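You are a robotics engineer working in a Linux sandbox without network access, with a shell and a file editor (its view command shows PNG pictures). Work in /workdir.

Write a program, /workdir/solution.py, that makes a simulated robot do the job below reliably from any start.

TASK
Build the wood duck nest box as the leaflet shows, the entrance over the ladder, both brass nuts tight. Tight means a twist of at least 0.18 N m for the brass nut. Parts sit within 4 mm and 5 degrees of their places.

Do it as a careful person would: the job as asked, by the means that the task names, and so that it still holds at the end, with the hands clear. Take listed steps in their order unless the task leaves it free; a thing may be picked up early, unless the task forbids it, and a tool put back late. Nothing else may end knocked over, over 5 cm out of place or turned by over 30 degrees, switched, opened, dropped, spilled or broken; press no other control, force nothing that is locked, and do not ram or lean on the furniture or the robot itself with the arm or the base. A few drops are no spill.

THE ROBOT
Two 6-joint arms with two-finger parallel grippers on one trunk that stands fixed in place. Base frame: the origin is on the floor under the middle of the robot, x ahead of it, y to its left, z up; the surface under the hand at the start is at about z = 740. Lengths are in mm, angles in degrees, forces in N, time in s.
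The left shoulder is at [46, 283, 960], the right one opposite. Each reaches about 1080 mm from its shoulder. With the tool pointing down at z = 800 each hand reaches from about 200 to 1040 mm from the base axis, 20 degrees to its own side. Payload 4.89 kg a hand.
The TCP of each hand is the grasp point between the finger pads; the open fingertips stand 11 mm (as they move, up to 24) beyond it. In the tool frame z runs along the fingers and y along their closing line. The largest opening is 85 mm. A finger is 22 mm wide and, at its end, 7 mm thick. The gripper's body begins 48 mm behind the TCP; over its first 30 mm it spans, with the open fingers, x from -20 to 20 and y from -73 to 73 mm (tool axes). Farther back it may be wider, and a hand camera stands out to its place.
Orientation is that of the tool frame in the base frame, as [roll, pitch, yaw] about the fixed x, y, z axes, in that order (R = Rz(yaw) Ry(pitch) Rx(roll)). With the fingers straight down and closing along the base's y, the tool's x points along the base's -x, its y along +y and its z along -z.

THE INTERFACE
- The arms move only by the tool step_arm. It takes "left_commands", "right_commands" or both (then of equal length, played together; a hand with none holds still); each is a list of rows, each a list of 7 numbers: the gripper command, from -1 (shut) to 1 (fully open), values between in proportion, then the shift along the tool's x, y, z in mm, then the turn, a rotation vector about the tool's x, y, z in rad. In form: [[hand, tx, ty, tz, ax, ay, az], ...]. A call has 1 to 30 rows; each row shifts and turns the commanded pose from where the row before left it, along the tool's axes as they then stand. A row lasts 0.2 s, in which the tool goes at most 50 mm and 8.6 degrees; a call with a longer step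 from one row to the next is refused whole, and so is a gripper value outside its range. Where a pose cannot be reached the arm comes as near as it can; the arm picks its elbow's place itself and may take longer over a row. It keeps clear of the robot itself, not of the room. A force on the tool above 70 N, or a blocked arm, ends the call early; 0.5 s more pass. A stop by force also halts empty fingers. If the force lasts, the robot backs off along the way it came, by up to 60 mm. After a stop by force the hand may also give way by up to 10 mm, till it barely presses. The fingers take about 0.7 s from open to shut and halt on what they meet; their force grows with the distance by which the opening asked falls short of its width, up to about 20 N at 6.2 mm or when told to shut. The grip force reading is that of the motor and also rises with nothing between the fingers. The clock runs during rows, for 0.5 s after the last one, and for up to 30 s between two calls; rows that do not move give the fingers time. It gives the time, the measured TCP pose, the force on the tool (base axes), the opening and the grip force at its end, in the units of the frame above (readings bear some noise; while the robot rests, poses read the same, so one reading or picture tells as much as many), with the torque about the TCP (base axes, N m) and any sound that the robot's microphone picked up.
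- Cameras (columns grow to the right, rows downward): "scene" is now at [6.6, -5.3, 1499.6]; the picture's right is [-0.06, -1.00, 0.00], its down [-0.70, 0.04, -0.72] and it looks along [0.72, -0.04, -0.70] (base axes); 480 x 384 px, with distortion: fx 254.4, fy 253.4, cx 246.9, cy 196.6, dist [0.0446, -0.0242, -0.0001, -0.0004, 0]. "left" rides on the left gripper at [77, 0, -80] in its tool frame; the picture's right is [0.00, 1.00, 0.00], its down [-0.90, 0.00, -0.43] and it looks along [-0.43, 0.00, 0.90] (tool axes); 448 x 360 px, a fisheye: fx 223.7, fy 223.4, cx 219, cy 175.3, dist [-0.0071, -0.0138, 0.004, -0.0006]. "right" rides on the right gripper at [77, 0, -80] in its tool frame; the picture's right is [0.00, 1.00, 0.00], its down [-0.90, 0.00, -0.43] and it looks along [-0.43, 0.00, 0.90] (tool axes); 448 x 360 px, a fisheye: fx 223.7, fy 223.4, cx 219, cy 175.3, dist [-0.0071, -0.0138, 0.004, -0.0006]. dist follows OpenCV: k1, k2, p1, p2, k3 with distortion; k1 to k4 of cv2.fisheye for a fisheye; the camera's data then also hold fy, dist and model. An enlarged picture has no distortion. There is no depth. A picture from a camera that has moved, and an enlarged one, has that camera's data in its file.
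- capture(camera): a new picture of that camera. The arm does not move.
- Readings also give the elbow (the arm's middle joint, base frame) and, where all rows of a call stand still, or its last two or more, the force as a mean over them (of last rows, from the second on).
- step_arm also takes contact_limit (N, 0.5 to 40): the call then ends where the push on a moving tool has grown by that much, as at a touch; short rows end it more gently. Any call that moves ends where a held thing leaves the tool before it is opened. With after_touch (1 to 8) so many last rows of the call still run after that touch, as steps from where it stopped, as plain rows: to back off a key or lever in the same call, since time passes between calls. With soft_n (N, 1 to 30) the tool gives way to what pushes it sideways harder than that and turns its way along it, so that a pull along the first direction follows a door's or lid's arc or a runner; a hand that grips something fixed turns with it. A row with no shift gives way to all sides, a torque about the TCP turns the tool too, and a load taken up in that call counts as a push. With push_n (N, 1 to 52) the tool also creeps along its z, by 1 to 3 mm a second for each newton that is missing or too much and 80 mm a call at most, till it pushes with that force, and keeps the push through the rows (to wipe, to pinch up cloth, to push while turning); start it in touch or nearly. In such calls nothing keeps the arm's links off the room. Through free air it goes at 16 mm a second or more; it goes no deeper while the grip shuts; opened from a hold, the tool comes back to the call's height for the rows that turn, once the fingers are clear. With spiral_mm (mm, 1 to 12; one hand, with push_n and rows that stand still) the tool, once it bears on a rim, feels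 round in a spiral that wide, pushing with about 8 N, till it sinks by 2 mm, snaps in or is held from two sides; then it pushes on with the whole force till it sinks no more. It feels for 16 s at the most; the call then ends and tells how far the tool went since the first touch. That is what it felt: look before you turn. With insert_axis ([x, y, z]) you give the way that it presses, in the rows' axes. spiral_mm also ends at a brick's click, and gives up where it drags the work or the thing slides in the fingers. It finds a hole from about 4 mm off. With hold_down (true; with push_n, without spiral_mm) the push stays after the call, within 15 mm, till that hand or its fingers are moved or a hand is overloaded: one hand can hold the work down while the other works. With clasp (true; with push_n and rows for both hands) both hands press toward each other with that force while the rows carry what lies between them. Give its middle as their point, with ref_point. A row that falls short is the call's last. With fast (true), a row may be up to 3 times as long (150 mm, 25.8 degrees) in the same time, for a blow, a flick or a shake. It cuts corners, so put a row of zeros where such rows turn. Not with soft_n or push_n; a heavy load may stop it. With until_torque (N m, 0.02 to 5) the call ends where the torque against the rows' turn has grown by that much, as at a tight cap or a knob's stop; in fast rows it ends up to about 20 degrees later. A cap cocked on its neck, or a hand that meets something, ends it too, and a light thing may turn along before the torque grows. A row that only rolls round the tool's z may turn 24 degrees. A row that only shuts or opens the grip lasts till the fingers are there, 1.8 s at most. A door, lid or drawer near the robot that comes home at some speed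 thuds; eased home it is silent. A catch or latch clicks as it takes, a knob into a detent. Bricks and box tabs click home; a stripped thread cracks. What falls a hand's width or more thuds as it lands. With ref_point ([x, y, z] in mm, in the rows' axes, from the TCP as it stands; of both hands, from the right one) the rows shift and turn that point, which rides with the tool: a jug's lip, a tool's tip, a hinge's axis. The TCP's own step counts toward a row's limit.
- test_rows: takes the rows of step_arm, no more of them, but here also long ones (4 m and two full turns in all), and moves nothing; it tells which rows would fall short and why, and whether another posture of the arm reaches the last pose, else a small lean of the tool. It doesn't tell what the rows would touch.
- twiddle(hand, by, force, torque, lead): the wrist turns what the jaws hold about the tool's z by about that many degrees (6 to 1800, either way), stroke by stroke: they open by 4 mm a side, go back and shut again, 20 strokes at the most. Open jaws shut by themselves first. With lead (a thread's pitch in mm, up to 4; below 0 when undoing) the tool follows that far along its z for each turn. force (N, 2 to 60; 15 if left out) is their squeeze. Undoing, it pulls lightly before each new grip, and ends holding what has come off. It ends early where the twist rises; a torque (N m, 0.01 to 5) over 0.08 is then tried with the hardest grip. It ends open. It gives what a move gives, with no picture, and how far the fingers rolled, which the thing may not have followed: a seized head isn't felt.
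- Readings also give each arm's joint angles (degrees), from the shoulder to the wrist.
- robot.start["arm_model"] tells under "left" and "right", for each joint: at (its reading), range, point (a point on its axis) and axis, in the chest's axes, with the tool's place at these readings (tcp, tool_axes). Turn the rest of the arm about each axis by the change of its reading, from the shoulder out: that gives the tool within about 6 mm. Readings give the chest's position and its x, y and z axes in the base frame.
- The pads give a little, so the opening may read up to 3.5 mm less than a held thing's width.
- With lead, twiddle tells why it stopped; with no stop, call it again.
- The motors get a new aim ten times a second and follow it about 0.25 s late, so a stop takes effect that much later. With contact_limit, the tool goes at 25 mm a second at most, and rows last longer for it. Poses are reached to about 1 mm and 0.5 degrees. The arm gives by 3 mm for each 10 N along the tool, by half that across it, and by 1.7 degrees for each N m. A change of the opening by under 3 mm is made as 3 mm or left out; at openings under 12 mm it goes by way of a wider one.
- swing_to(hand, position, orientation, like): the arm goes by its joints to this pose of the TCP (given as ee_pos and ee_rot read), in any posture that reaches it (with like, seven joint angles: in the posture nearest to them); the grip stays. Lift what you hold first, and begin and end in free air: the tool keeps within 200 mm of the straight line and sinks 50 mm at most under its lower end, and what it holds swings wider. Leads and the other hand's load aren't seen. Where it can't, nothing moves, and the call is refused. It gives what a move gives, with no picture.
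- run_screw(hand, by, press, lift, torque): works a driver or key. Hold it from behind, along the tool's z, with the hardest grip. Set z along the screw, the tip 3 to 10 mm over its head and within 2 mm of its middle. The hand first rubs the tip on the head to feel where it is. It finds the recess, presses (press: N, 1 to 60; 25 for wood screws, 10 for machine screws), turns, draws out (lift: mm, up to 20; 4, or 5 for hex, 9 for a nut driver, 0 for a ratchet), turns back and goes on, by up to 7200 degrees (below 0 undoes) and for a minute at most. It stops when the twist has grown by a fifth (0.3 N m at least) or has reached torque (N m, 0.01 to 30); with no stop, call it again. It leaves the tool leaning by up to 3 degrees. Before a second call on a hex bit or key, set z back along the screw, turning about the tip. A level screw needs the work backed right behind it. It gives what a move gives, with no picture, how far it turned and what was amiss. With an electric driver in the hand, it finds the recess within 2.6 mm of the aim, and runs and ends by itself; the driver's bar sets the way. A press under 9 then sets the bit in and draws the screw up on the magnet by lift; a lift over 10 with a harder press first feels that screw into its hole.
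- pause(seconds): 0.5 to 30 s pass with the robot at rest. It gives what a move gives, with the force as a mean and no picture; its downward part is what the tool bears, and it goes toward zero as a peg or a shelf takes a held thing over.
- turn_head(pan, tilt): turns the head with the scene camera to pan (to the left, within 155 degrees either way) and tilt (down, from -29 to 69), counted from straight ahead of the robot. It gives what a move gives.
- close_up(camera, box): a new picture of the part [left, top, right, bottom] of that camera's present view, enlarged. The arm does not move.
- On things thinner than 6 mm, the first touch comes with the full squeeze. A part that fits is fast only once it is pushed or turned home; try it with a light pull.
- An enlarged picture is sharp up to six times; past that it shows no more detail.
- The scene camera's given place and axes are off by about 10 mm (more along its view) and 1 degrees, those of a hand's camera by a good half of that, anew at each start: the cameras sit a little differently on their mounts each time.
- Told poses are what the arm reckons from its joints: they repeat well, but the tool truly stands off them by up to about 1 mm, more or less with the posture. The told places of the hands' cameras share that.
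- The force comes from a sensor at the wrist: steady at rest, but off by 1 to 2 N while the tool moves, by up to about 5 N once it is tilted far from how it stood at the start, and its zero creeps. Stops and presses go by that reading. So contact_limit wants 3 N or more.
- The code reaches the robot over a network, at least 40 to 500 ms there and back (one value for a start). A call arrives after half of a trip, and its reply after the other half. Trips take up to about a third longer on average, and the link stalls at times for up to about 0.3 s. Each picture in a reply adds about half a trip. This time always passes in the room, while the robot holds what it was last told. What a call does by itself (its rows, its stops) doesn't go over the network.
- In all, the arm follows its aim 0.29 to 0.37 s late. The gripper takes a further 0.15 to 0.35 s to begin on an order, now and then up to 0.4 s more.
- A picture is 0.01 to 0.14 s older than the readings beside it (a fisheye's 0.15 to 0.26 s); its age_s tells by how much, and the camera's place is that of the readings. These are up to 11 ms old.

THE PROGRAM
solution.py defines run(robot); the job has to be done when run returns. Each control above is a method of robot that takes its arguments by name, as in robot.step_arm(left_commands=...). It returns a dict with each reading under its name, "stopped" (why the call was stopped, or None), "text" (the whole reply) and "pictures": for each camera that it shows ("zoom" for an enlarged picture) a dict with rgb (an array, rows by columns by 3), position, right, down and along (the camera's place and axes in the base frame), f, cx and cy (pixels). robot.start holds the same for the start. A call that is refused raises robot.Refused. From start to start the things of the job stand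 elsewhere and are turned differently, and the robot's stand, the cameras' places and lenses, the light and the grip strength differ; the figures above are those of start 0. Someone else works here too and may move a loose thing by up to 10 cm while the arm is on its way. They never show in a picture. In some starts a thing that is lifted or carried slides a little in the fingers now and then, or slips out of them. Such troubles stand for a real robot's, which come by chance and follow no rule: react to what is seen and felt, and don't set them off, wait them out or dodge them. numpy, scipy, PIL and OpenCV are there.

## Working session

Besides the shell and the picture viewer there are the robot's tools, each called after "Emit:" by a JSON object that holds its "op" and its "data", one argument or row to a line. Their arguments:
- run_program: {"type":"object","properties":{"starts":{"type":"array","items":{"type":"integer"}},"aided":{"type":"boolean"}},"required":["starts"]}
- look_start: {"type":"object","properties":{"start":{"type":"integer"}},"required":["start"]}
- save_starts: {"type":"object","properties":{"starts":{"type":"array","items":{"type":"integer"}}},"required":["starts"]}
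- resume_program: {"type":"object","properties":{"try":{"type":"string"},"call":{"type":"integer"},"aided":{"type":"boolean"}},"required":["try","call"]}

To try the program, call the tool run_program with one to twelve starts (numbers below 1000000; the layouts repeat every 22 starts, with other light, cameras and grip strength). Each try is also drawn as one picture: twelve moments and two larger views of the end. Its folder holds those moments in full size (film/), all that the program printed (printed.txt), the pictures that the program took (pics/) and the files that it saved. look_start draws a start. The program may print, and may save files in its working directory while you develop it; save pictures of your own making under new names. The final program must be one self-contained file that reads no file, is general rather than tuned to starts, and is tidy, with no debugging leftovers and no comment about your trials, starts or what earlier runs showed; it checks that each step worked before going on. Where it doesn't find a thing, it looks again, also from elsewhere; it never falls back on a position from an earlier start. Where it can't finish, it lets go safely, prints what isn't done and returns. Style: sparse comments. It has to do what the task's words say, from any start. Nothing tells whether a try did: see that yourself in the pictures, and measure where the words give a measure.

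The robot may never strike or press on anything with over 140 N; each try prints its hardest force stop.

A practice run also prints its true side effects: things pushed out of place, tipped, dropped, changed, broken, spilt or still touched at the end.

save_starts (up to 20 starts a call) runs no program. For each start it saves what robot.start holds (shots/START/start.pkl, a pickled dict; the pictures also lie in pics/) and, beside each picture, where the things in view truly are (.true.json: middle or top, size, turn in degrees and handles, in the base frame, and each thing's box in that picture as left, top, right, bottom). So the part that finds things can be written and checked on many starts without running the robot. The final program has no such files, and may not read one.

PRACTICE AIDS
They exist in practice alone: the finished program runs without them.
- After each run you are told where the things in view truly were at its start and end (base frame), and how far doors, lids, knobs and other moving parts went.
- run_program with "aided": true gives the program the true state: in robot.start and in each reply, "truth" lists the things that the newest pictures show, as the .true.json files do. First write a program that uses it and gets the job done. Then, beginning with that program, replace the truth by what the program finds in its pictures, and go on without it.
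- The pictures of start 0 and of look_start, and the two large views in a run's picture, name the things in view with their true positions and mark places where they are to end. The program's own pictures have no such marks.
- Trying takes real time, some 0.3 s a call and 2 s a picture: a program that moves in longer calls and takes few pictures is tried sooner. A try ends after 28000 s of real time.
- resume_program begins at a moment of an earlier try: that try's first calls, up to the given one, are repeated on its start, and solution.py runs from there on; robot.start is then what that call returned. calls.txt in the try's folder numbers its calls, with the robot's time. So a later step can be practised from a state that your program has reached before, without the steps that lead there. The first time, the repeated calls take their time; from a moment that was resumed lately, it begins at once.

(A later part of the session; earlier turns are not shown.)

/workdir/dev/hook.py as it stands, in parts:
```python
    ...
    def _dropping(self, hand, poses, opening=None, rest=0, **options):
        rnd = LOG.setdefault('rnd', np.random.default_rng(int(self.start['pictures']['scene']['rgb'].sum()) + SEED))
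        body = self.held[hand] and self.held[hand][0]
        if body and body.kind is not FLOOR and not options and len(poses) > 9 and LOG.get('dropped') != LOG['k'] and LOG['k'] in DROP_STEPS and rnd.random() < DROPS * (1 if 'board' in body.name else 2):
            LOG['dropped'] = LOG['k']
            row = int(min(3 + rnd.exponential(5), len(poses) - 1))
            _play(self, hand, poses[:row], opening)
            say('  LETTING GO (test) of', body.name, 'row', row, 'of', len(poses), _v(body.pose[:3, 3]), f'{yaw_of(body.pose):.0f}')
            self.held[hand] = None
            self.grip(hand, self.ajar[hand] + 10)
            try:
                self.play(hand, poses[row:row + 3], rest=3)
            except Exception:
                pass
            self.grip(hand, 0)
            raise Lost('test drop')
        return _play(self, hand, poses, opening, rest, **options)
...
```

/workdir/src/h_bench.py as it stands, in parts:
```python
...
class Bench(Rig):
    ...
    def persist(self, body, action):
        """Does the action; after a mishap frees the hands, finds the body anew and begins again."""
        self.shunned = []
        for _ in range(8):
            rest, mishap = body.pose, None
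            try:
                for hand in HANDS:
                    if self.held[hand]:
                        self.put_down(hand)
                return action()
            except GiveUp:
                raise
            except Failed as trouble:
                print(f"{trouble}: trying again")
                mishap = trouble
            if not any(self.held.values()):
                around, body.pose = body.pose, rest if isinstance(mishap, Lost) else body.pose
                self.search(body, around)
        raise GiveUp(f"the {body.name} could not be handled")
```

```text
start 89: the program ran to its end; ended at 438 s after 158 calls; force stops 0; side effects: none; picture: runs/024_start89/film.png
truly, at the start (base frame, mm): nest box floor middle [902.0, 45.0, 777.0], turned -88.0 degrees; wall board middle [740.0, 247.0, 804.0], turned 0.0 degrees; wall board middle [740.0, -247.0, 804.0], turned 0.0 degrees; wall board middle [740.0, 291.0, 804.0], turned 0.0 degrees; wall board middle [740.0, -291.0, 804.0], turned 0.0 degrees; wall board middle [740.0, 335.0, 804.0], turned 0.0 degrees; wall board middle [740.0, -335.0, 804.0], turned 0.0 degrees; wall board middle [740.0, 379.0, 804.0], turned 0.0 degrees; wall board middle [740.0, -379.0, 804.0], turned 0.0 degrees; entrance board middle [740.0, 203.0, 804.0], turned 0.0 degrees; wall board middle [740.0, -203.0, 804.0], turned 0.0 degrees; wall board middle [740.0, 423.0, 804.0], turned 0.0 degrees; wall board middle [740.0, -423.0, 804.0], turned 0.0 degrees; top board middle [740.0, 467.0, 795.0], turned 0.0 degrees; top board middle [740.0, -467.0, 795.0], turned 0.0 degrees; duckling ladder middle [670.0, -9.0, 749.0], turned 1.0 degrees
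truly, at the end (base frame, mm): nest box floor middle [934.0, -19.0, 777.0], turned -88.0 degrees; wall board middle [740.0, 247.0, 804.0], turned 0.0 degrees; wall board middle [740.0, -247.0, 804.0], turned 0.0 degrees; wall board middle [740.0, 291.0, 804.0], turned 0.0 degrees; wall board middle [740.0, -291.0, 804.0], turned 0.0 degrees; wall board middle [740.0, 335.0, 804.0], turned 0.0 degrees; wall board middle [740.0, -335.0, 804.0], turned 0.0 degrees; wall board middle [740.0, 379.0, 804.0], turned 0.0 degrees; wall board middle [740.0, -379.0, 804.0], turned 0.0 degrees; entrance board middle [740.0, 203.0, 804.0], turned 0.0 degrees; wall board middle [740.0, -203.0, 804.0], turned 0.0 degrees; wall board middle [740.0, 423.0, 804.0], turned 0.0 degrees; wall board middle [740.0, -423.0, 804.0], turned 0.0 degrees; top board middle [740.0, 467.0, 795.0], turned 0.0 degrees; top board middle [740.0, -467.0, 795.0], turned -1.0 degrees; duckling ladder middle [859.0, 21.0, 784.0], turned 111.0 degrees
-----------------------------------------------------------------------------------------------------------------------------------------------------------------------------------------------------------------------------------------------------------------------------------------------------------------------------------------------------------------------------------------------------------------------------------------------------------------------------------------------------------------------------------------------------------------------------------------------------------------------------------------------------------------------------------------------------------------------------------------------------------------------------------------------------------------------------------------------------------------------------------------------------------------------------------------------------------------------------------------------------------------------------------------------------------------------------------------------------------------------------------------------------------------------------------------------------------------------------------------------------------------------------------------------------------------------------------------------------------------------------------------------------------------------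---------------------------------------------------------------------------------------------------------------------------------------------------------------------------------------------------------------------------------------------------------------------------------------------------------------------------------------------------------------------------------------------------------------------------------------------------------------------------------------------------------------------------------------------------------------------------------------------------------------------------------------------------------------------------------------------------------------------------------------------------------------------------------------------------------------------------------------------------------------------------------------------------------------------------------------------------------------------------------------------------------------------------------------------------------------------------------------------------------------------------------------
 158 FAILED the ladder was not found

start 90: the program ran to its end; ended at 896 s after 423 calls; force stops 0; side effects: none; picture: runs/024_start90/film.png
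truly, at the start (base frame, mm): nest box floor middle [836.0, 93.0, 777.0], turned -87.0 degrees; wall board middle [740.0, 347.0, 804.0], turned 0.0 degrees; wall board middle [740.0, -147.0, 804.0], turned 0.0 degrees; wall board middle [740.0, 391.0, 804.0], turned 0.0 degrees; wall board middle [740.0, -191.0, 804.0], turned 0.0 degrees; wall board middle [740.0, 435.0, 804.0], turned 0.0 degrees; wall board middle [740.0, -235.0, 804.0], turned 0.0 degrees; wall board middle [740.0, 479.0, 804.0], turned 0.0 degrees; wall board middle [740.0, -279.0, 804.0], turned 0.0 degrees; entrance board middle [740.0, 303.0, 804.0], turned 0.0 degrees; wall board middle [740.0, -103.0, 804.0], turned 0.0 degrees; wall board middle [740.0, 523.0, 804.0], turned 0.0 degrees; wall board middle [740.0, -323.0, 804.0], turned 0.0 degrees; top board middle [740.0, 567.0, 795.0], turned 0.0 degrees; top board middle [740.0, -367.0, 795.0], turned 0.0 degrees; duckling ladder middle [630.0, 126.0, 749.0], turned 6.0 degrees
truly, at the end (base frame, mm): nest box floor middle [687.0, 64.0, 777.0], turned 180.0 degrees; wall board middle [687.0, 161.0, 814.0], turned 0.0 degrees; wall board middle [590.0, 63.0, 869.0], turned 90.0 degrees; wall board middle [785.0, 64.0, 869.0], turned 90.0 degrees; wall board middle [687.0, -34.0, 924.0], turned 0.0 degrees; wall board middle [688.0, 161.0, 924.0], turned 0.0 degrees; wall board middle [590.0, 63.0, 979.0], turned 90.0 degrees; wall board middle [785.0, 63.0, 979.0], turned -90.0 degrees; wall board middle [687.0, -34.0, 1034.0], turned 0.0 degrees; entrance board middle [688.0, 160.0, 1034.0], turned 0.0 degrees; wall board middle [687.0, -34.0, 814.0], turned 0.0 degrees; wall board middle [785.0, 63.0, 1089.0], turned -90.0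 degrees; wall board middle [590.0, 63.0, 1089.0], turned 90.0 degrees; top board middle [689.0, 160.0, 1135.0], turned 0.0 degrees; top board middle [687.0, -35.0, 1135.0], turned 0.0 degrees; duckling ladder middle [688.0, 139.0, 859.0], turned 0.0 degrees
-----------------------------------------------------------------------------------------------------------------------------------------------------------------------------------------------------------------------------------------------------------------------------------------------------------------------------------------------------------------------------------------------------------------------------------------------------------------------------------------------------------------------------------------------------------------------------------------------------------------------------------------------------------------------------------------------------------------------------------------------------------------------------------------------------------------------------------------------------------------------------------------------------------------------------------------------------------------------------------------------------------------------------------------------------------------------------------------------------------------------------------------------------------------------------------------------------------------------------------------------------------------------------------------------------------------------------------------------------------------------------------------------------------------------------------------------------------------------------------------------------------------------------------------------------------------------------------------------------------------------------------------------------------------------------------------------------------------------------------------------------------------------------------------------------------------------------------------------------------------------------------------------------------------------------------------------------------------------------------------------------------------------------------------------------------------------------------------------------------------------------------------------------------------------------------------------------------------------------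--------------------------------------------------------------------------------------------------------------------------------------------------------------------------------------------------------------------------------------------------------------------------------------------------------------------------------------------------------
 423 ALL DONE

start 91: the program ran to its end; ended at 908 s after 388 calls; force stops 0; side effects: none; picture: runs/024_start91/film.png
truly, at the start (base frame, mm): nest box floor middle [843.0, 75.0, 777.0], turned -90.0 degrees; wall board middle [740.0, 297.0, 804.0], turned 0.0 degrees; wall board middle [740.0, -197.0, 804.0], turned 0.0 degrees; wall board middle [740.0, 341.0, 804.0], turned 0.0 degrees; wall board middle [740.0, -241.0, 804.0], turned 0.0 degrees; wall board middle [740.0, 385.0, 804.0], turned 0.0 degrees; wall board middle [740.0, -285.0, 804.0], turned 0.0 degrees; wall board middle [740.0, 429.0, 804.0], turned 0.0 degrees; wall board middle [740.0, -329.0, 804.0], turned 0.0 degrees; entrance board middle [740.0, 253.0, 804.0], turned 0.0 degrees; wall board middle [740.0, -153.0, 804.0], turned 0.0 degrees; wall board middle [740.0, 473.0, 804.0], turned 0.0 degrees; wall board middle [740.0, -373.0, 804.0], turned 0.0 degrees; top board middle [740.0, 517.0, 795.0], turned 0.0 degrees; top board middle [740.0, -417.0, 795.0], turned 0.0 degrees; duckling ladder middle [652.0, 63.0, 749.0], turned -6.0 degrees
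truly, at the end (base frame, mm): nest box floor middle [683.0, 32.0, 777.0], turned -179.0 degrees; wall board middle [681.0, 130.0, 814.0], turned 1.0 degrees; wall board middle [585.0, 31.0, 869.0], turned 91.0 degrees; wall board middle [780.0, 34.0, 869.0], turned 91.0 degrees; wall board middle [685.0, -65.0, 924.0], turned 1.0 degrees; wall board middle [682.0, 129.0, 924.0], turned 1.0 degrees; wall board middle [586.0, 31.0, 979.0], turned 91.0 degrees; wall board middle [781.0, 34.0, 979.0], turned -89.0 degrees; wall board middle [684.0, -65.0, 1034.0], turned 1.0 degrees; entrance board middle [682.0, 129.0, 1034.0], turned 1.0 degrees; wall board middle [685.0, -65.0, 814.0], turned 1.0 degrees; wall board middle [780.0, 33.0, 1089.0], turned -89.0 degrees; wall board middle [585.0, 31.0, 1089.0], turned 91.0 degrees; top board middle [681.0, 130.0, 1135.0], turned 1.0 degrees; top board middle [684.0, -65.0, 1135.0], turned 1.0 degrees; duckling ladder middle [681.0, 107.0, 859.0], turned 1.0 degrees
------------------------------------------------------------------------------------------------------------------------------------------------------------------------------------------------------------------------------------------------------------------------------------------------------------------------------------------------------------------------------------------------------------------------------------------------------------------------------------------------------------------------------------------------------------------------------------------------------------------------------------------------------------------------------------------------------------------------------------------------------------------------------------------------------------------------------------------------------------------------------------------------------------------------------------------------------------------------------------------------------------------------------------------------------------------------------------------------------------------------------------------------------------------------------------------------------------------------------------------------------------------------------------------------------------------------------------------------------------------------------------------------------------------------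-------------------------------------------------------------------------------------------------------------------------------------------------------------------------------------------------------------------------------------------------------------------------------------------------------------------------------------------------------------------------------------------------------------------------------------------------------------------------------------------------------------------------------------------------------------------------------------------------------------------------------------------------------------------------------------------------------------------------------------------------------------------------------------------------------------------------------------------------------------------------------------------------------------------------------------------------------------------------------------------------------------------------------------------------------------------------------------------------------------------------------------------------------------
 388 ALL DONE

start 92: the program ran to its end; ended at 533 s after 223 calls; force stops 0; side effects: none; picture: runs/024_start92/film.png
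truly, at the start (base frame, mm): nest box floor middle [815.0, 150.0, 777.0], turned -90.0 degrees; wall board middle [740.0, 397.0, 804.0], turned 0.0 degrees; wall board middle [740.0, -97.0, 804.0], turned 0.0 degrees; wall board middle [740.0, 441.0, 804.0], turned 0.0 degrees; wall board middle [740.0, -141.0, 804.0], turned 0.0 degrees; wall board middle [740.0, 485.0, 804.0], turned 0.0 degrees; wall board middle [740.0, -185.0, 804.0], turned 0.0 degrees; wall board middle [740.0, 529.0, 804.0], turned 0.0 degrees; wall board middle [740.0, -229.0, 804.0], turned 0.0 degrees; entrance board middle [740.0, 353.0, 804.0], turned 0.0 degrees; wall board middle [740.0, -53.0, 804.0], turned 0.0 degrees; wall board middle [740.0, 573.0, 804.0], turned 0.0 degrees; wall board middle [740.0, -273.0, 804.0], turned 0.0 degrees; top board middle [740.0, 617.0, 795.0], turned 0.0 degrees; top board middle [740.0, -317.0, 795.0], turned 0.0 degrees; duckling ladder middle [628.0, 186.0, 749.0], turned -4.0 degrees
truly, at the end (base frame, mm): nest box floor middle [685.0, 115.0, 777.0], turned 180.0 degrees; wall board middle [686.0, 213.0, 814.0], turned 0.0 degrees; wall board middle [588.0, 116.0, 869.0], turned -90.0 degrees; wall board middle [712.0, 403.0, 799.0], turned 0.0 degrees; wall board middle [740.0, -141.0, 804.0], turned 0.0 degrees; wall board middle [740.0, 485.0, 804.0], turned 0.0 degrees; wall board middle [740.0, -185.0, 804.0], turned 0.0 degrees; wall board middle [740.0, 529.0, 804.0], turned 0.0 degrees; wall board middle [740.0, -229.0, 804.0], turned 0.0 degrees; entrance board middle [740.0, 348.0, 805.0], turned 0.0 degrees; wall board middle [686.0, 18.0, 814.0], turned 0.0 degrees; wall board middle [740.0, 573.0, 804.0], turned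 0.0 degrees; wall board middle [740.0, -273.0, 804.0], turned 0.0 degrees; top board middle [740.0, 617.0, 795.0], turned 0.0 degrees; top board middle [740.0, -317.0, 795.0], turned 0.0 degrees; duckling ladder middle [686.0, 189.0, 859.0], turned 0.0 degrees
--------------------------------------------------------------------------------------------------------------------------------------------------------------------------------------------------------------------------------------------------------------------------------------------------------------------------------------------------------------------------------------------------------------------------------------------------------------------------------------------------------------------------------------------------------------------------------------------------------------------------------------------------------------------------------------------------------------------------------------------------------------------------------------------------------------------------------------------------------------------------------------------------------------------------------------------------------------------------------------------------------------------------------------------------------------------------------------------------------------------------------------------------------------------------------------------------------------------------------------------------------------------------------------------------------------------------------------------------------------------------------------------------------------------------------------------------------------------------------------------------------------------------------------------------------------------------------------------------------------------------------------------------------------------------------------------------------------------------------------------------------------------------------------------------------------------------------------------------------------------------------------------------------------------------------------------------------------------------------------------------------------------------------------------------------------------------------------------------------------------------------------------------------------------------------------------------------------------------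-------------------------------------------------------------------------------------------------------------------------------------------------------------------------------------------------------------------------------------------------------------------------------------------------------------------------
 223 FAILED the wall board could not be handled

start 93: the program ran to its end; ended at 876 s after 301 calls; force stops 0; side effects: none; picture: runs/024_start93/film.png
truly, at the start (base frame, mm): nest box floor middle [935.0, 71.0, 777.0], turned -7.0 degrees; wall board middle [740.0, 297.0, 804.0], turned 0.0 degrees; wall board middle [740.0, -197.0, 804.0], turned 0.0 degrees; wall board middle [740.0, 341.0, 804.0], turned 0.0 degrees; wall board middle [740.0, -241.0, 804.0], turned 0.0 degrees; wall board middle [740.0, 385.0, 804.0], turned 0.0 degrees; wall board middle [740.0, -285.0, 804.0], turned 0.0 degrees; wall board middle [740.0, 429.0, 804.0], turned 0.0 degrees; wall board middle [740.0, -329.0, 804.0], turned 0.0 degrees; entrance board middle [740.0, 253.0, 804.0], turned 0.0 degrees; wall board middle [740.0, -153.0, 804.0], turned 0.0 degrees; wall board middle [740.0, 473.0, 804.0], turned 0.0 degrees; wall board middle [740.0, -373.0, 804.0], turned 0.0 degrees; top board middle [740.0, 517.0, 795.0], turned 0.0 degrees; top board middle [740.0, -417.0, 795.0], turned 0.0 degrees; duckling ladder middle [657.0, 63.0, 749.0], turned 19.0 degrees
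truly, at the end (base frame, mm): nest box floor middle [684.0, 29.0, 777.0], turned 180.0 degrees; wall board middle [685.0, 127.0, 814.0], turned 0.0 degrees; wall board middle [586.0, 30.0, 869.0], turned 89.0 degrees; wall board middle [781.0, 29.0, 869.0], turned 90.0 degrees; wall board middle [683.0, -69.0, 924.0], turned 0.0 degrees; wall board middle [683.0, 127.0, 924.0], turned 0.0 degrees; wall board middle [736.0, -228.0, 776.0], turned 17.0 degrees; wall board middle [740.0, 429.0, 804.0], turned 0.0 degrees; wall board middle [740.0, -328.0, 804.0], turned 0.0 degrees; entrance board middle [740.0, 253.0, 804.0], turned 0.0 degrees; wall board middle [683.0, -68.0, 814.0], turned 0.0 degrees; wall board middle [740.0, 473.0, 804.0], turned 0.0 degrees; wall board middle [740.0, -373.0, 804.0], turned 0.0 degrees; top board middle [740.0, 517.0, 795.0], turned 0.0 degrees; top board middle [740.0, -417.0, 795.0], turned 0.0 degrees; duckling ladder middle [684.0, 104.0, 859.0], turned 0.0 degrees
----------------------------------------------------------------------------------------------------------------------------------------------------------------------------------------------------------------------------------------------------------------------------------------------------------------------------------------------------------------------------------------------------------------------------------------------------------------------------------------------------------------------------------------------------------------------------------------------------------------------------------------------------------------------------------------------------------------------------------------------------------------------------------------------------------------------------------------------------------------------------------------------------------------------------------------------------------------------------------------------------------------------------------------------------------------------------------------------------------------------------------------------------------------------------------------------------------------------------------------------------------------------------------------------------------------------------------------------------------------------------------------------------------------------------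-----------------------------------------------------------------------------------------------------------------------------------------------------------------------------------------------------------------------------------------------------------------------------------------------------------------------------------------------------------------------------------------------------------------------------------------------------------------------------------------------------------------------------------------------------------------------------------------------------------------------------------------------------------------------------------------------------------------------------------------------------------------------------------------------------------------------------------------------------------------------------------------------------------------------------------------------------------------------------------------------------------------------------------------------------------------------------------------------------------------------
 301 FAILED the wall board could not be handled

start 94: the program ran to its end; ended at 1296 s after 516 calls; force stops 0; side effects: none; picture: runs/024_start94/film.png
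truly, at the start (base frame, mm): nest box floor middle [814.0, 49.0, 777.0], turned -92.0 degrees; wall board middle [740.0, 297.0, 804.0], turned 0.0 degrees; wall board middle [740.0, -197.0, 804.0], turned 0.0 degrees; wall board middle [740.0, 341.0, 804.0], turned 0.0 degrees; wall board middle [740.0, -241.0, 804.0], turned 0.0 degrees; wall board middle [740.0, 385.0, 804.0], turned 0.0 degrees; wall board middle [740.0, -285.0, 804.0], turned 0.0 degrees; wall board middle [740.0, 429.0, 804.0], turned 0.0 degrees; wall board middle [740.0, -329.0, 804.0], turned 0.0 degrees; entrance board middle [740.0, 253.0, 804.0], turned 0.0 degrees; wall board middle [740.0, -153.0, 804.0], turned 0.0 degrees; wall board middle [740.0, 473.0, 804.0], turned 0.0 degrees; wall board middle [740.0, -373.0, 804.0], turned 0.0 degrees; top board middle [740.0, 517.0, 795.0], turned 0.0 degrees; top board middle [740.0, -417.0, 795.0], turned 0.0 degrees; duckling ladder middle [622.0, 66.0, 749.0], turned 5.0 degrees
truly, at the end (base frame, mm): nest box floor middle [689.0, 24.0, 777.0], turned 179.0 degrees; wall board middle [691.0, 121.0, 814.0], turned -1.0 degrees; wall board middle [592.0, 25.0, 869.0], turned 89.0 degrees; wall board middle [787.0, 22.0, 869.0], turned 89.0 degrees; wall board middle [688.0, -74.0, 924.0], turned -1.0 degrees; wall board middle [691.0, 121.0, 924.0], turned -1.0 degrees; wall board middle [592.0, 25.0, 979.0], turned 89.0 degrees; wall board middle [787.0, 21.0, 979.0], turned -91.0 degrees; wall board middle [687.0, -74.0, 1034.0], turned -1.0 degrees; entrance board middle [691.0, 121.0, 1034.0], turned -1.0 degrees; wall board middle [688.0, -74.0, 814.0], turned -1.0 degrees; wall board middle [786.0, 21.0, 1089.0], turned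 -91.0 degrees; wall board middle [591.0, 25.0, 1089.0], turned 89.0 degrees; top board middle [691.0, 121.0, 1135.0], turned -1.0 degrees; top board middle [688.0, -74.0, 1135.0], turned -1.0 degrees; duckling ladder middle [691.0, 100.0, 859.0], turned -1.0 degrees
--------------------------------------------------------------------------------------------------------------------------------------------------------------------------------------------------------------------------------------------------------------------------------------------------------------------------------------------------------------------------------------------------------------------------------------------------------------------------------------------------------------------------------------------------------------------------------------------------------------------------------------------------------------------------------------------------------------------------------------------------------------------------------------------------------------------------------------------------------------------------------------------------------------------------------------------------------------------------------------------------------------------------------------------------------------------------------------------------------------------------------------------------------------------------------------------------------------------------------------------------------------------------------------------------------------------------------------------------------------------------------------------------------------------------------------------------------------------------------------------------------------------------------------------------------------------------------------------------------------------------------------------------------------------------------------------------------------------------------------------------------------------------------------------------------------------------------------------------------------------------------------------------------------------------------------------------------------------------------------------------------------------------------------------------------------------------------------------------------------------------------------------------------------------------------------------------------------------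-----------------------------------------------------------------------------------------------------------------------------------------------------------------------------------------------------------------------------------------------------------------------------------------------------------------------------------
 516 FAILED the batten could not be handled

start 95: the program ran to its end; ended at 332 s after 113 calls; force stops 0; side effects: none; picture: runs/024_start95/film.png
truly, at the start (base frame, mm): nest box floor middle [884.0, -12.0, 777.0], turned 77.0 degrees; wall board middle [740.0, 247.0, 804.0], turned 0.0 degrees; wall board middle [740.0, -247.0, 804.0], turned 0.0 degrees; wall board middle [740.0, 291.0, 804.0], turned 0.0 degrees; wall board middle [740.0, -291.0, 804.0], turned 0.0 degrees; wall board middle [740.0, 335.0, 804.0], turned 0.0 degrees; wall board middle [740.0, -335.0, 804.0], turned 0.0 degrees; wall board middle [740.0, 379.0, 804.0], turned 0.0 degrees; wall board middle [740.0, -379.0, 804.0], turned 0.0 degrees; entrance board middle [740.0, 203.0, 804.0], turned 0.0 degrees; wall board middle [740.0, -203.0, 804.0], turned 0.0 degrees; wall board middle [740.0, 423.0, 804.0], turned 0.0 degrees; wall board middle [740.0, -423.0, 804.0], turned 0.0 degrees; top board middle [740.0, 467.0, 795.0], turned 0.0 degrees; top board middle [740.0, -467.0, 795.0], turned 0.0 degrees; duckling ladder middle [646.0, -15.0, 749.0], turned 13.0 degrees
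truly, at the end (base frame, mm): nest box floor middle [884.0, -12.0, 777.0], turned 77.0 degrees; wall board middle [740.0, 247.0, 804.0], turned 0.0 degrees; wall board middle [740.0, -247.0, 804.0], turned 0.0 degrees; wall board middle [740.0, 291.0, 804.0], turned 0.0 degrees; wall board middle [740.0, -291.0, 804.0], turned 0.0 degrees; wall board middle [740.0, 335.0, 804.0], turned 0.0 degrees; wall board middle [740.0, -335.0, 804.0], turned 0.0 degrees; wall board middle [740.0, 379.0, 804.0], turned 0.0 degrees; wall board middle [740.0, -379.0, 804.0], turned 0.0 degrees; entrance board middle [740.0, 203.0, 804.0], turned 0.0 degrees; wall board middle [740.0, -203.0, 804.0], turned 0.0 degrees; wall board middle [740.0, 423.0, 804.0], turned 0.0 degrees; wall board middle [740.0, -423.0, 804.0], turned 0.0 degrees; top board middle [740.0, 467.0, 795.0], turned 0.0 degrees; top board middle [740.0, -467.0, 795.0], turned 0.0 degrees; duckling ladder middle [869.0, -54.0, 768.0], turned 66.0 degrees
-------------------------------------------------------------------------------------------------------------------------------------------------------------------------------------------------------------------------------------------------------------------------------------------------------------------------------------------------------------------------------------------------------------------------------------------------------------------------------------------------------------------------------------------------------------------------------------------------------------------------------------------------------------------------------------------------------------------------------------------------------------------------------------------------------------------------------------------------------------------------------------------------------------------------------------------------------------------------------------------------------------------------------------------------------------------------------------------------------------------------------------------------------------------------------------------------------------------------------------------------------------------------------------------------------------------------------------------------------------------------------------------------------------------------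-------------------------------------------------------------------------------------------------------------------------------------------------------------------------------------------------------------------------------------------------------------------------------------------------------------------------------------------------------------------------------------------------------------------------------------------------------------------------------------------------------------------------------------------------------------------------------------------------------------------------------------------------------------------------------------------------------------------------------------------------------------------------------------------------------------------------------------------------------------------------------------------------------------------------------------------------------------------------------------------------------------------------------------------------------------------------------------------------------------------------------------
 113 FAILED the ladder was not found
```

```bash
cd /workdir; for s in 82 84 89 92 93 94 95; do r=runs/024_start$s; echo "# $s"; grep -a -E 'trying again|SEEK|FAILED|LETTING|TAB_|END_|STUD_|seat False|may show|stays' $r/printed.txt | sed -e 's/spot \[[^]]*\] //' -e 's/ grip \[.*off/ off/' -e 's/: trying again//' -e 's/(test) of //' | uniq -f1 | cut -c1-130 | awk '{k=$0; sub(/^ *[0-9]+ +/,"",k); if(!(k in s)){s[k]=1; print}}' | tail -9; done; for s in 83 85 88 90 91; do echo $s $(grep -a -c 'LETTING' runs/024_start$s/printed.txt) $(grep -a -c 'slipped' runs/024_start$s/printed.txt) $(grep -a -c 'trying again' runs/024_start$s/printed.txt); done
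```

```text
# 82
  40   LETTING GO nut row 6 of 21 [735.8 297.8 892.6] -0
test drop
  49   SEEK nut False middle [705.0 82.7 746.1] -0 x [1.00 -0.00 0.00] z [-0.00 0.00 1.00]
 109   SEEK nut True middle [793.3 -293.7 763.4] 53 x [0.58 0.76 0.28] z [-0.03 -0.33 0.94]
 115   SEEK nut False middle [793.3 -293.7 763.4] 53 x [0.58 0.76 0.28] z [-0.03 -0.33 0.94]
the nut was not found: it may show once the racks are empty
the ladder is not where it was
 124   SEEK ladder True middle [677.5 204.2 749.0] -82 x [0.13 -0.99 0.00] z [-0.00 0.00 1.00]
 169 FAILED the ladder does not stand upright
# 84
the right hand missed the wall board
 188   SEEK wall board True middle [730.5 -335.9 798.8] 180 x [-1.00 0.00 0.01] z [0.00 -0.82 0.57]
 200   SEEK wall board True middle [730.9 -335.8 798.2] 180 x [-1.00 0.00 0.00] z [0.00 -0.82 0.57]
 212   SEEK wall board True middle [731.1 -335.9 798.1] 180 x [-1.00 0.00 0.00] z [0.00 -0.82 0.57]
 224   SEEK wall board True middle [731.3 -335.8 798.4] 180 x [-1.00 0.00 0.01] z [0.00 -0.82 0.57]
 236   SEEK wall board True middle [731.6 -335.9 798.6] 180 x [-1.00 0.00 0.01] z [0.00 -0.82 0.57]
 248   SEEK wall board True middle [733.0 -335.9 798.3] 180 x [-1.00 0.00 0.01] z [0.00 -0.82 0.57]
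 260   SEEK wall board True middle [732.8 -335.7 798.4] 180 x [-1.00 0.00 0.00] z [0.00 -0.82 0.57]
 261 FAILED the wall board could not be handled
# 89
  47   SEEK nut True middle [912.2 -167.9 746.1] -0 x [1.00 -0.00 0.00] z [-0.00 -0.00 1.00]
  54   SEEK nut True middle [912.7 -167.7 746.1] -2 x [1.00 -0.04 -0.00] z [0.00 0.00 1.00]
  61   LETTING GO nut row 13 of 39 [826.0 -450.4 898.7] -77
test drop
  70   SEEK nut True middle [908.9 -453.7 746.1] -0 x [1.00 -0.00 0.00] z [-0.00 0.00 1.00]
  76   SEEK nut True middle [909.1 -453.6 749.6] -76 x [0.24 -0.97 0.01] z [0.03 -0.00 -1.00]
the ladder is not seen in its place
  94   SEEK ladder False middle [828.7 40.7 873.4] -156 x [-0.01 -0.00 1.00] z [-1.00 -0.03 -0.01]
 158 FAILED the ladder was not found
# 92
the wall board is out of reach
 186   SEEK wall board True middle [710.9 403.5 798.7] -180 x [-1.00 -0.00 -0.00] z [0.00 -0.82 0.57]
 192   SEEK wall board True middle [711.1 403.6 798.6] -180 x [-1.00 -0.00 -0.00] z [0.00 -0.82 0.57]
 198   SEEK wall board True middle [711.0 403.6 798.7] -180 x [-1.00 -0.00 -0.00] z [0.00 -0.82 0.57]
 204   SEEK wall board True middle [711.0 403.6 798.1] 0 x [1.00 0.00 0.00] z [0.00 -0.82 0.57]
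 210   SEEK wall board True middle [711.0 403.6 798.7] 0 x [1.00 0.00 0.00] z [0.00 -0.82 0.57]
 216   SEEK wall board True middle [711.0 403.5 798.2] 0 x [1.00 0.00 0.00] z [0.00 -0.82 0.57]
 222   SEEK wall board True middle [710.9 403.6 799.0] -180 x [-1.00 -0.00 -0.00] z [0.00 -0.82 0.57]
 223 FAILED the wall board could not be handled
# 93
the wall board is out of reach
 264   SEEK wall board True middle [736.7 -229.2 777.3] -163 x [-0.95 -0.30 -0.01] z [0.30 -0.95 0.00]
 270   SEEK wall board True middle [736.8 -229.1 777.2] -163 x [-0.95 -0.30 -0.01] z [0.30 -0.95 0.00]
 276   SEEK wall board True middle [736.7 -229.1 777.2] -163 x [-0.95 -0.30 -0.01] z [0.30 -0.95 0.00]
 282   SEEK wall board True middle [736.9 -229.2 777.1] -163 x [-0.96 -0.30 -0.01] z [0.30 -0.96 0.00]
 288   SEEK wall board True middle [736.8 -229.3 777.1] -163 x [-0.95 -0.30 -0.01] z [0.30 -0.95 0.00]
 294   SEEK wall board True middle [736.6 -229.1 777.3] -163 x [-0.96 -0.30 -0.01] z [0.30 -0.96 0.01]
 300   SEEK wall board True middle [736.8 -229.1 777.6] -163 x [-0.96 -0.30 -0.01] z [0.30 -0.96 0.01]
 301 FAILED the wall board could not be handled
# 94
 479   SEEK batten True middle [1175.4 -114.8 748.6] 61 x [0.49 0.87 -0.01] z [-0.14 0.09 0.99]
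the batten is out of reach
 485   SEEK batten True middle [1178.4 -110.2 746.1] 60 x [0.50 0.87 -0.03] z [-0.10 0.09 0.99]
 491   SEEK batten True middle [1175.6 -114.2 750.7] -120 x [-0.50 -0.87 0.03] z [-0.20 0.15 0.97]
 497   SEEK batten True middle [1175.6 -114.4 747.6] 61 x [0.49 0.87 -0.01] z [-0.09 0.07 0.99]
 503   SEEK batten True middle [1175.7 -114.3 747.3] 61 x [0.49 0.87 -0.01] z [-0.10 0.07 0.99]
 509   SEEK batten True middle [1175.4 -113.9 750.4] -120 x [-0.50 -0.87 0.04] z [-0.19 0.15 0.97]
 515   SEEK batten True middle [1175.4 -114.2 750.8] -120 x [-0.50 -0.87 0.04] z [-0.20 0.16 0.97]
 516 FAILED the batten could not be handled
# 95
  40   LETTING GO ladder row 14 of 20 [810.7 -65.8 907.8] -57
test drop
  49   SEEK ladder False middle [649.6 -30.4 749.0] -77 x [0.23 -0.97 0.00] z [-0.00 0.00 1.00]
 113 FAILED the ladder was not found
83 5 0 6
85 3 0 10
88 3 0 4
90 4 0 5
91 2 2 4
```

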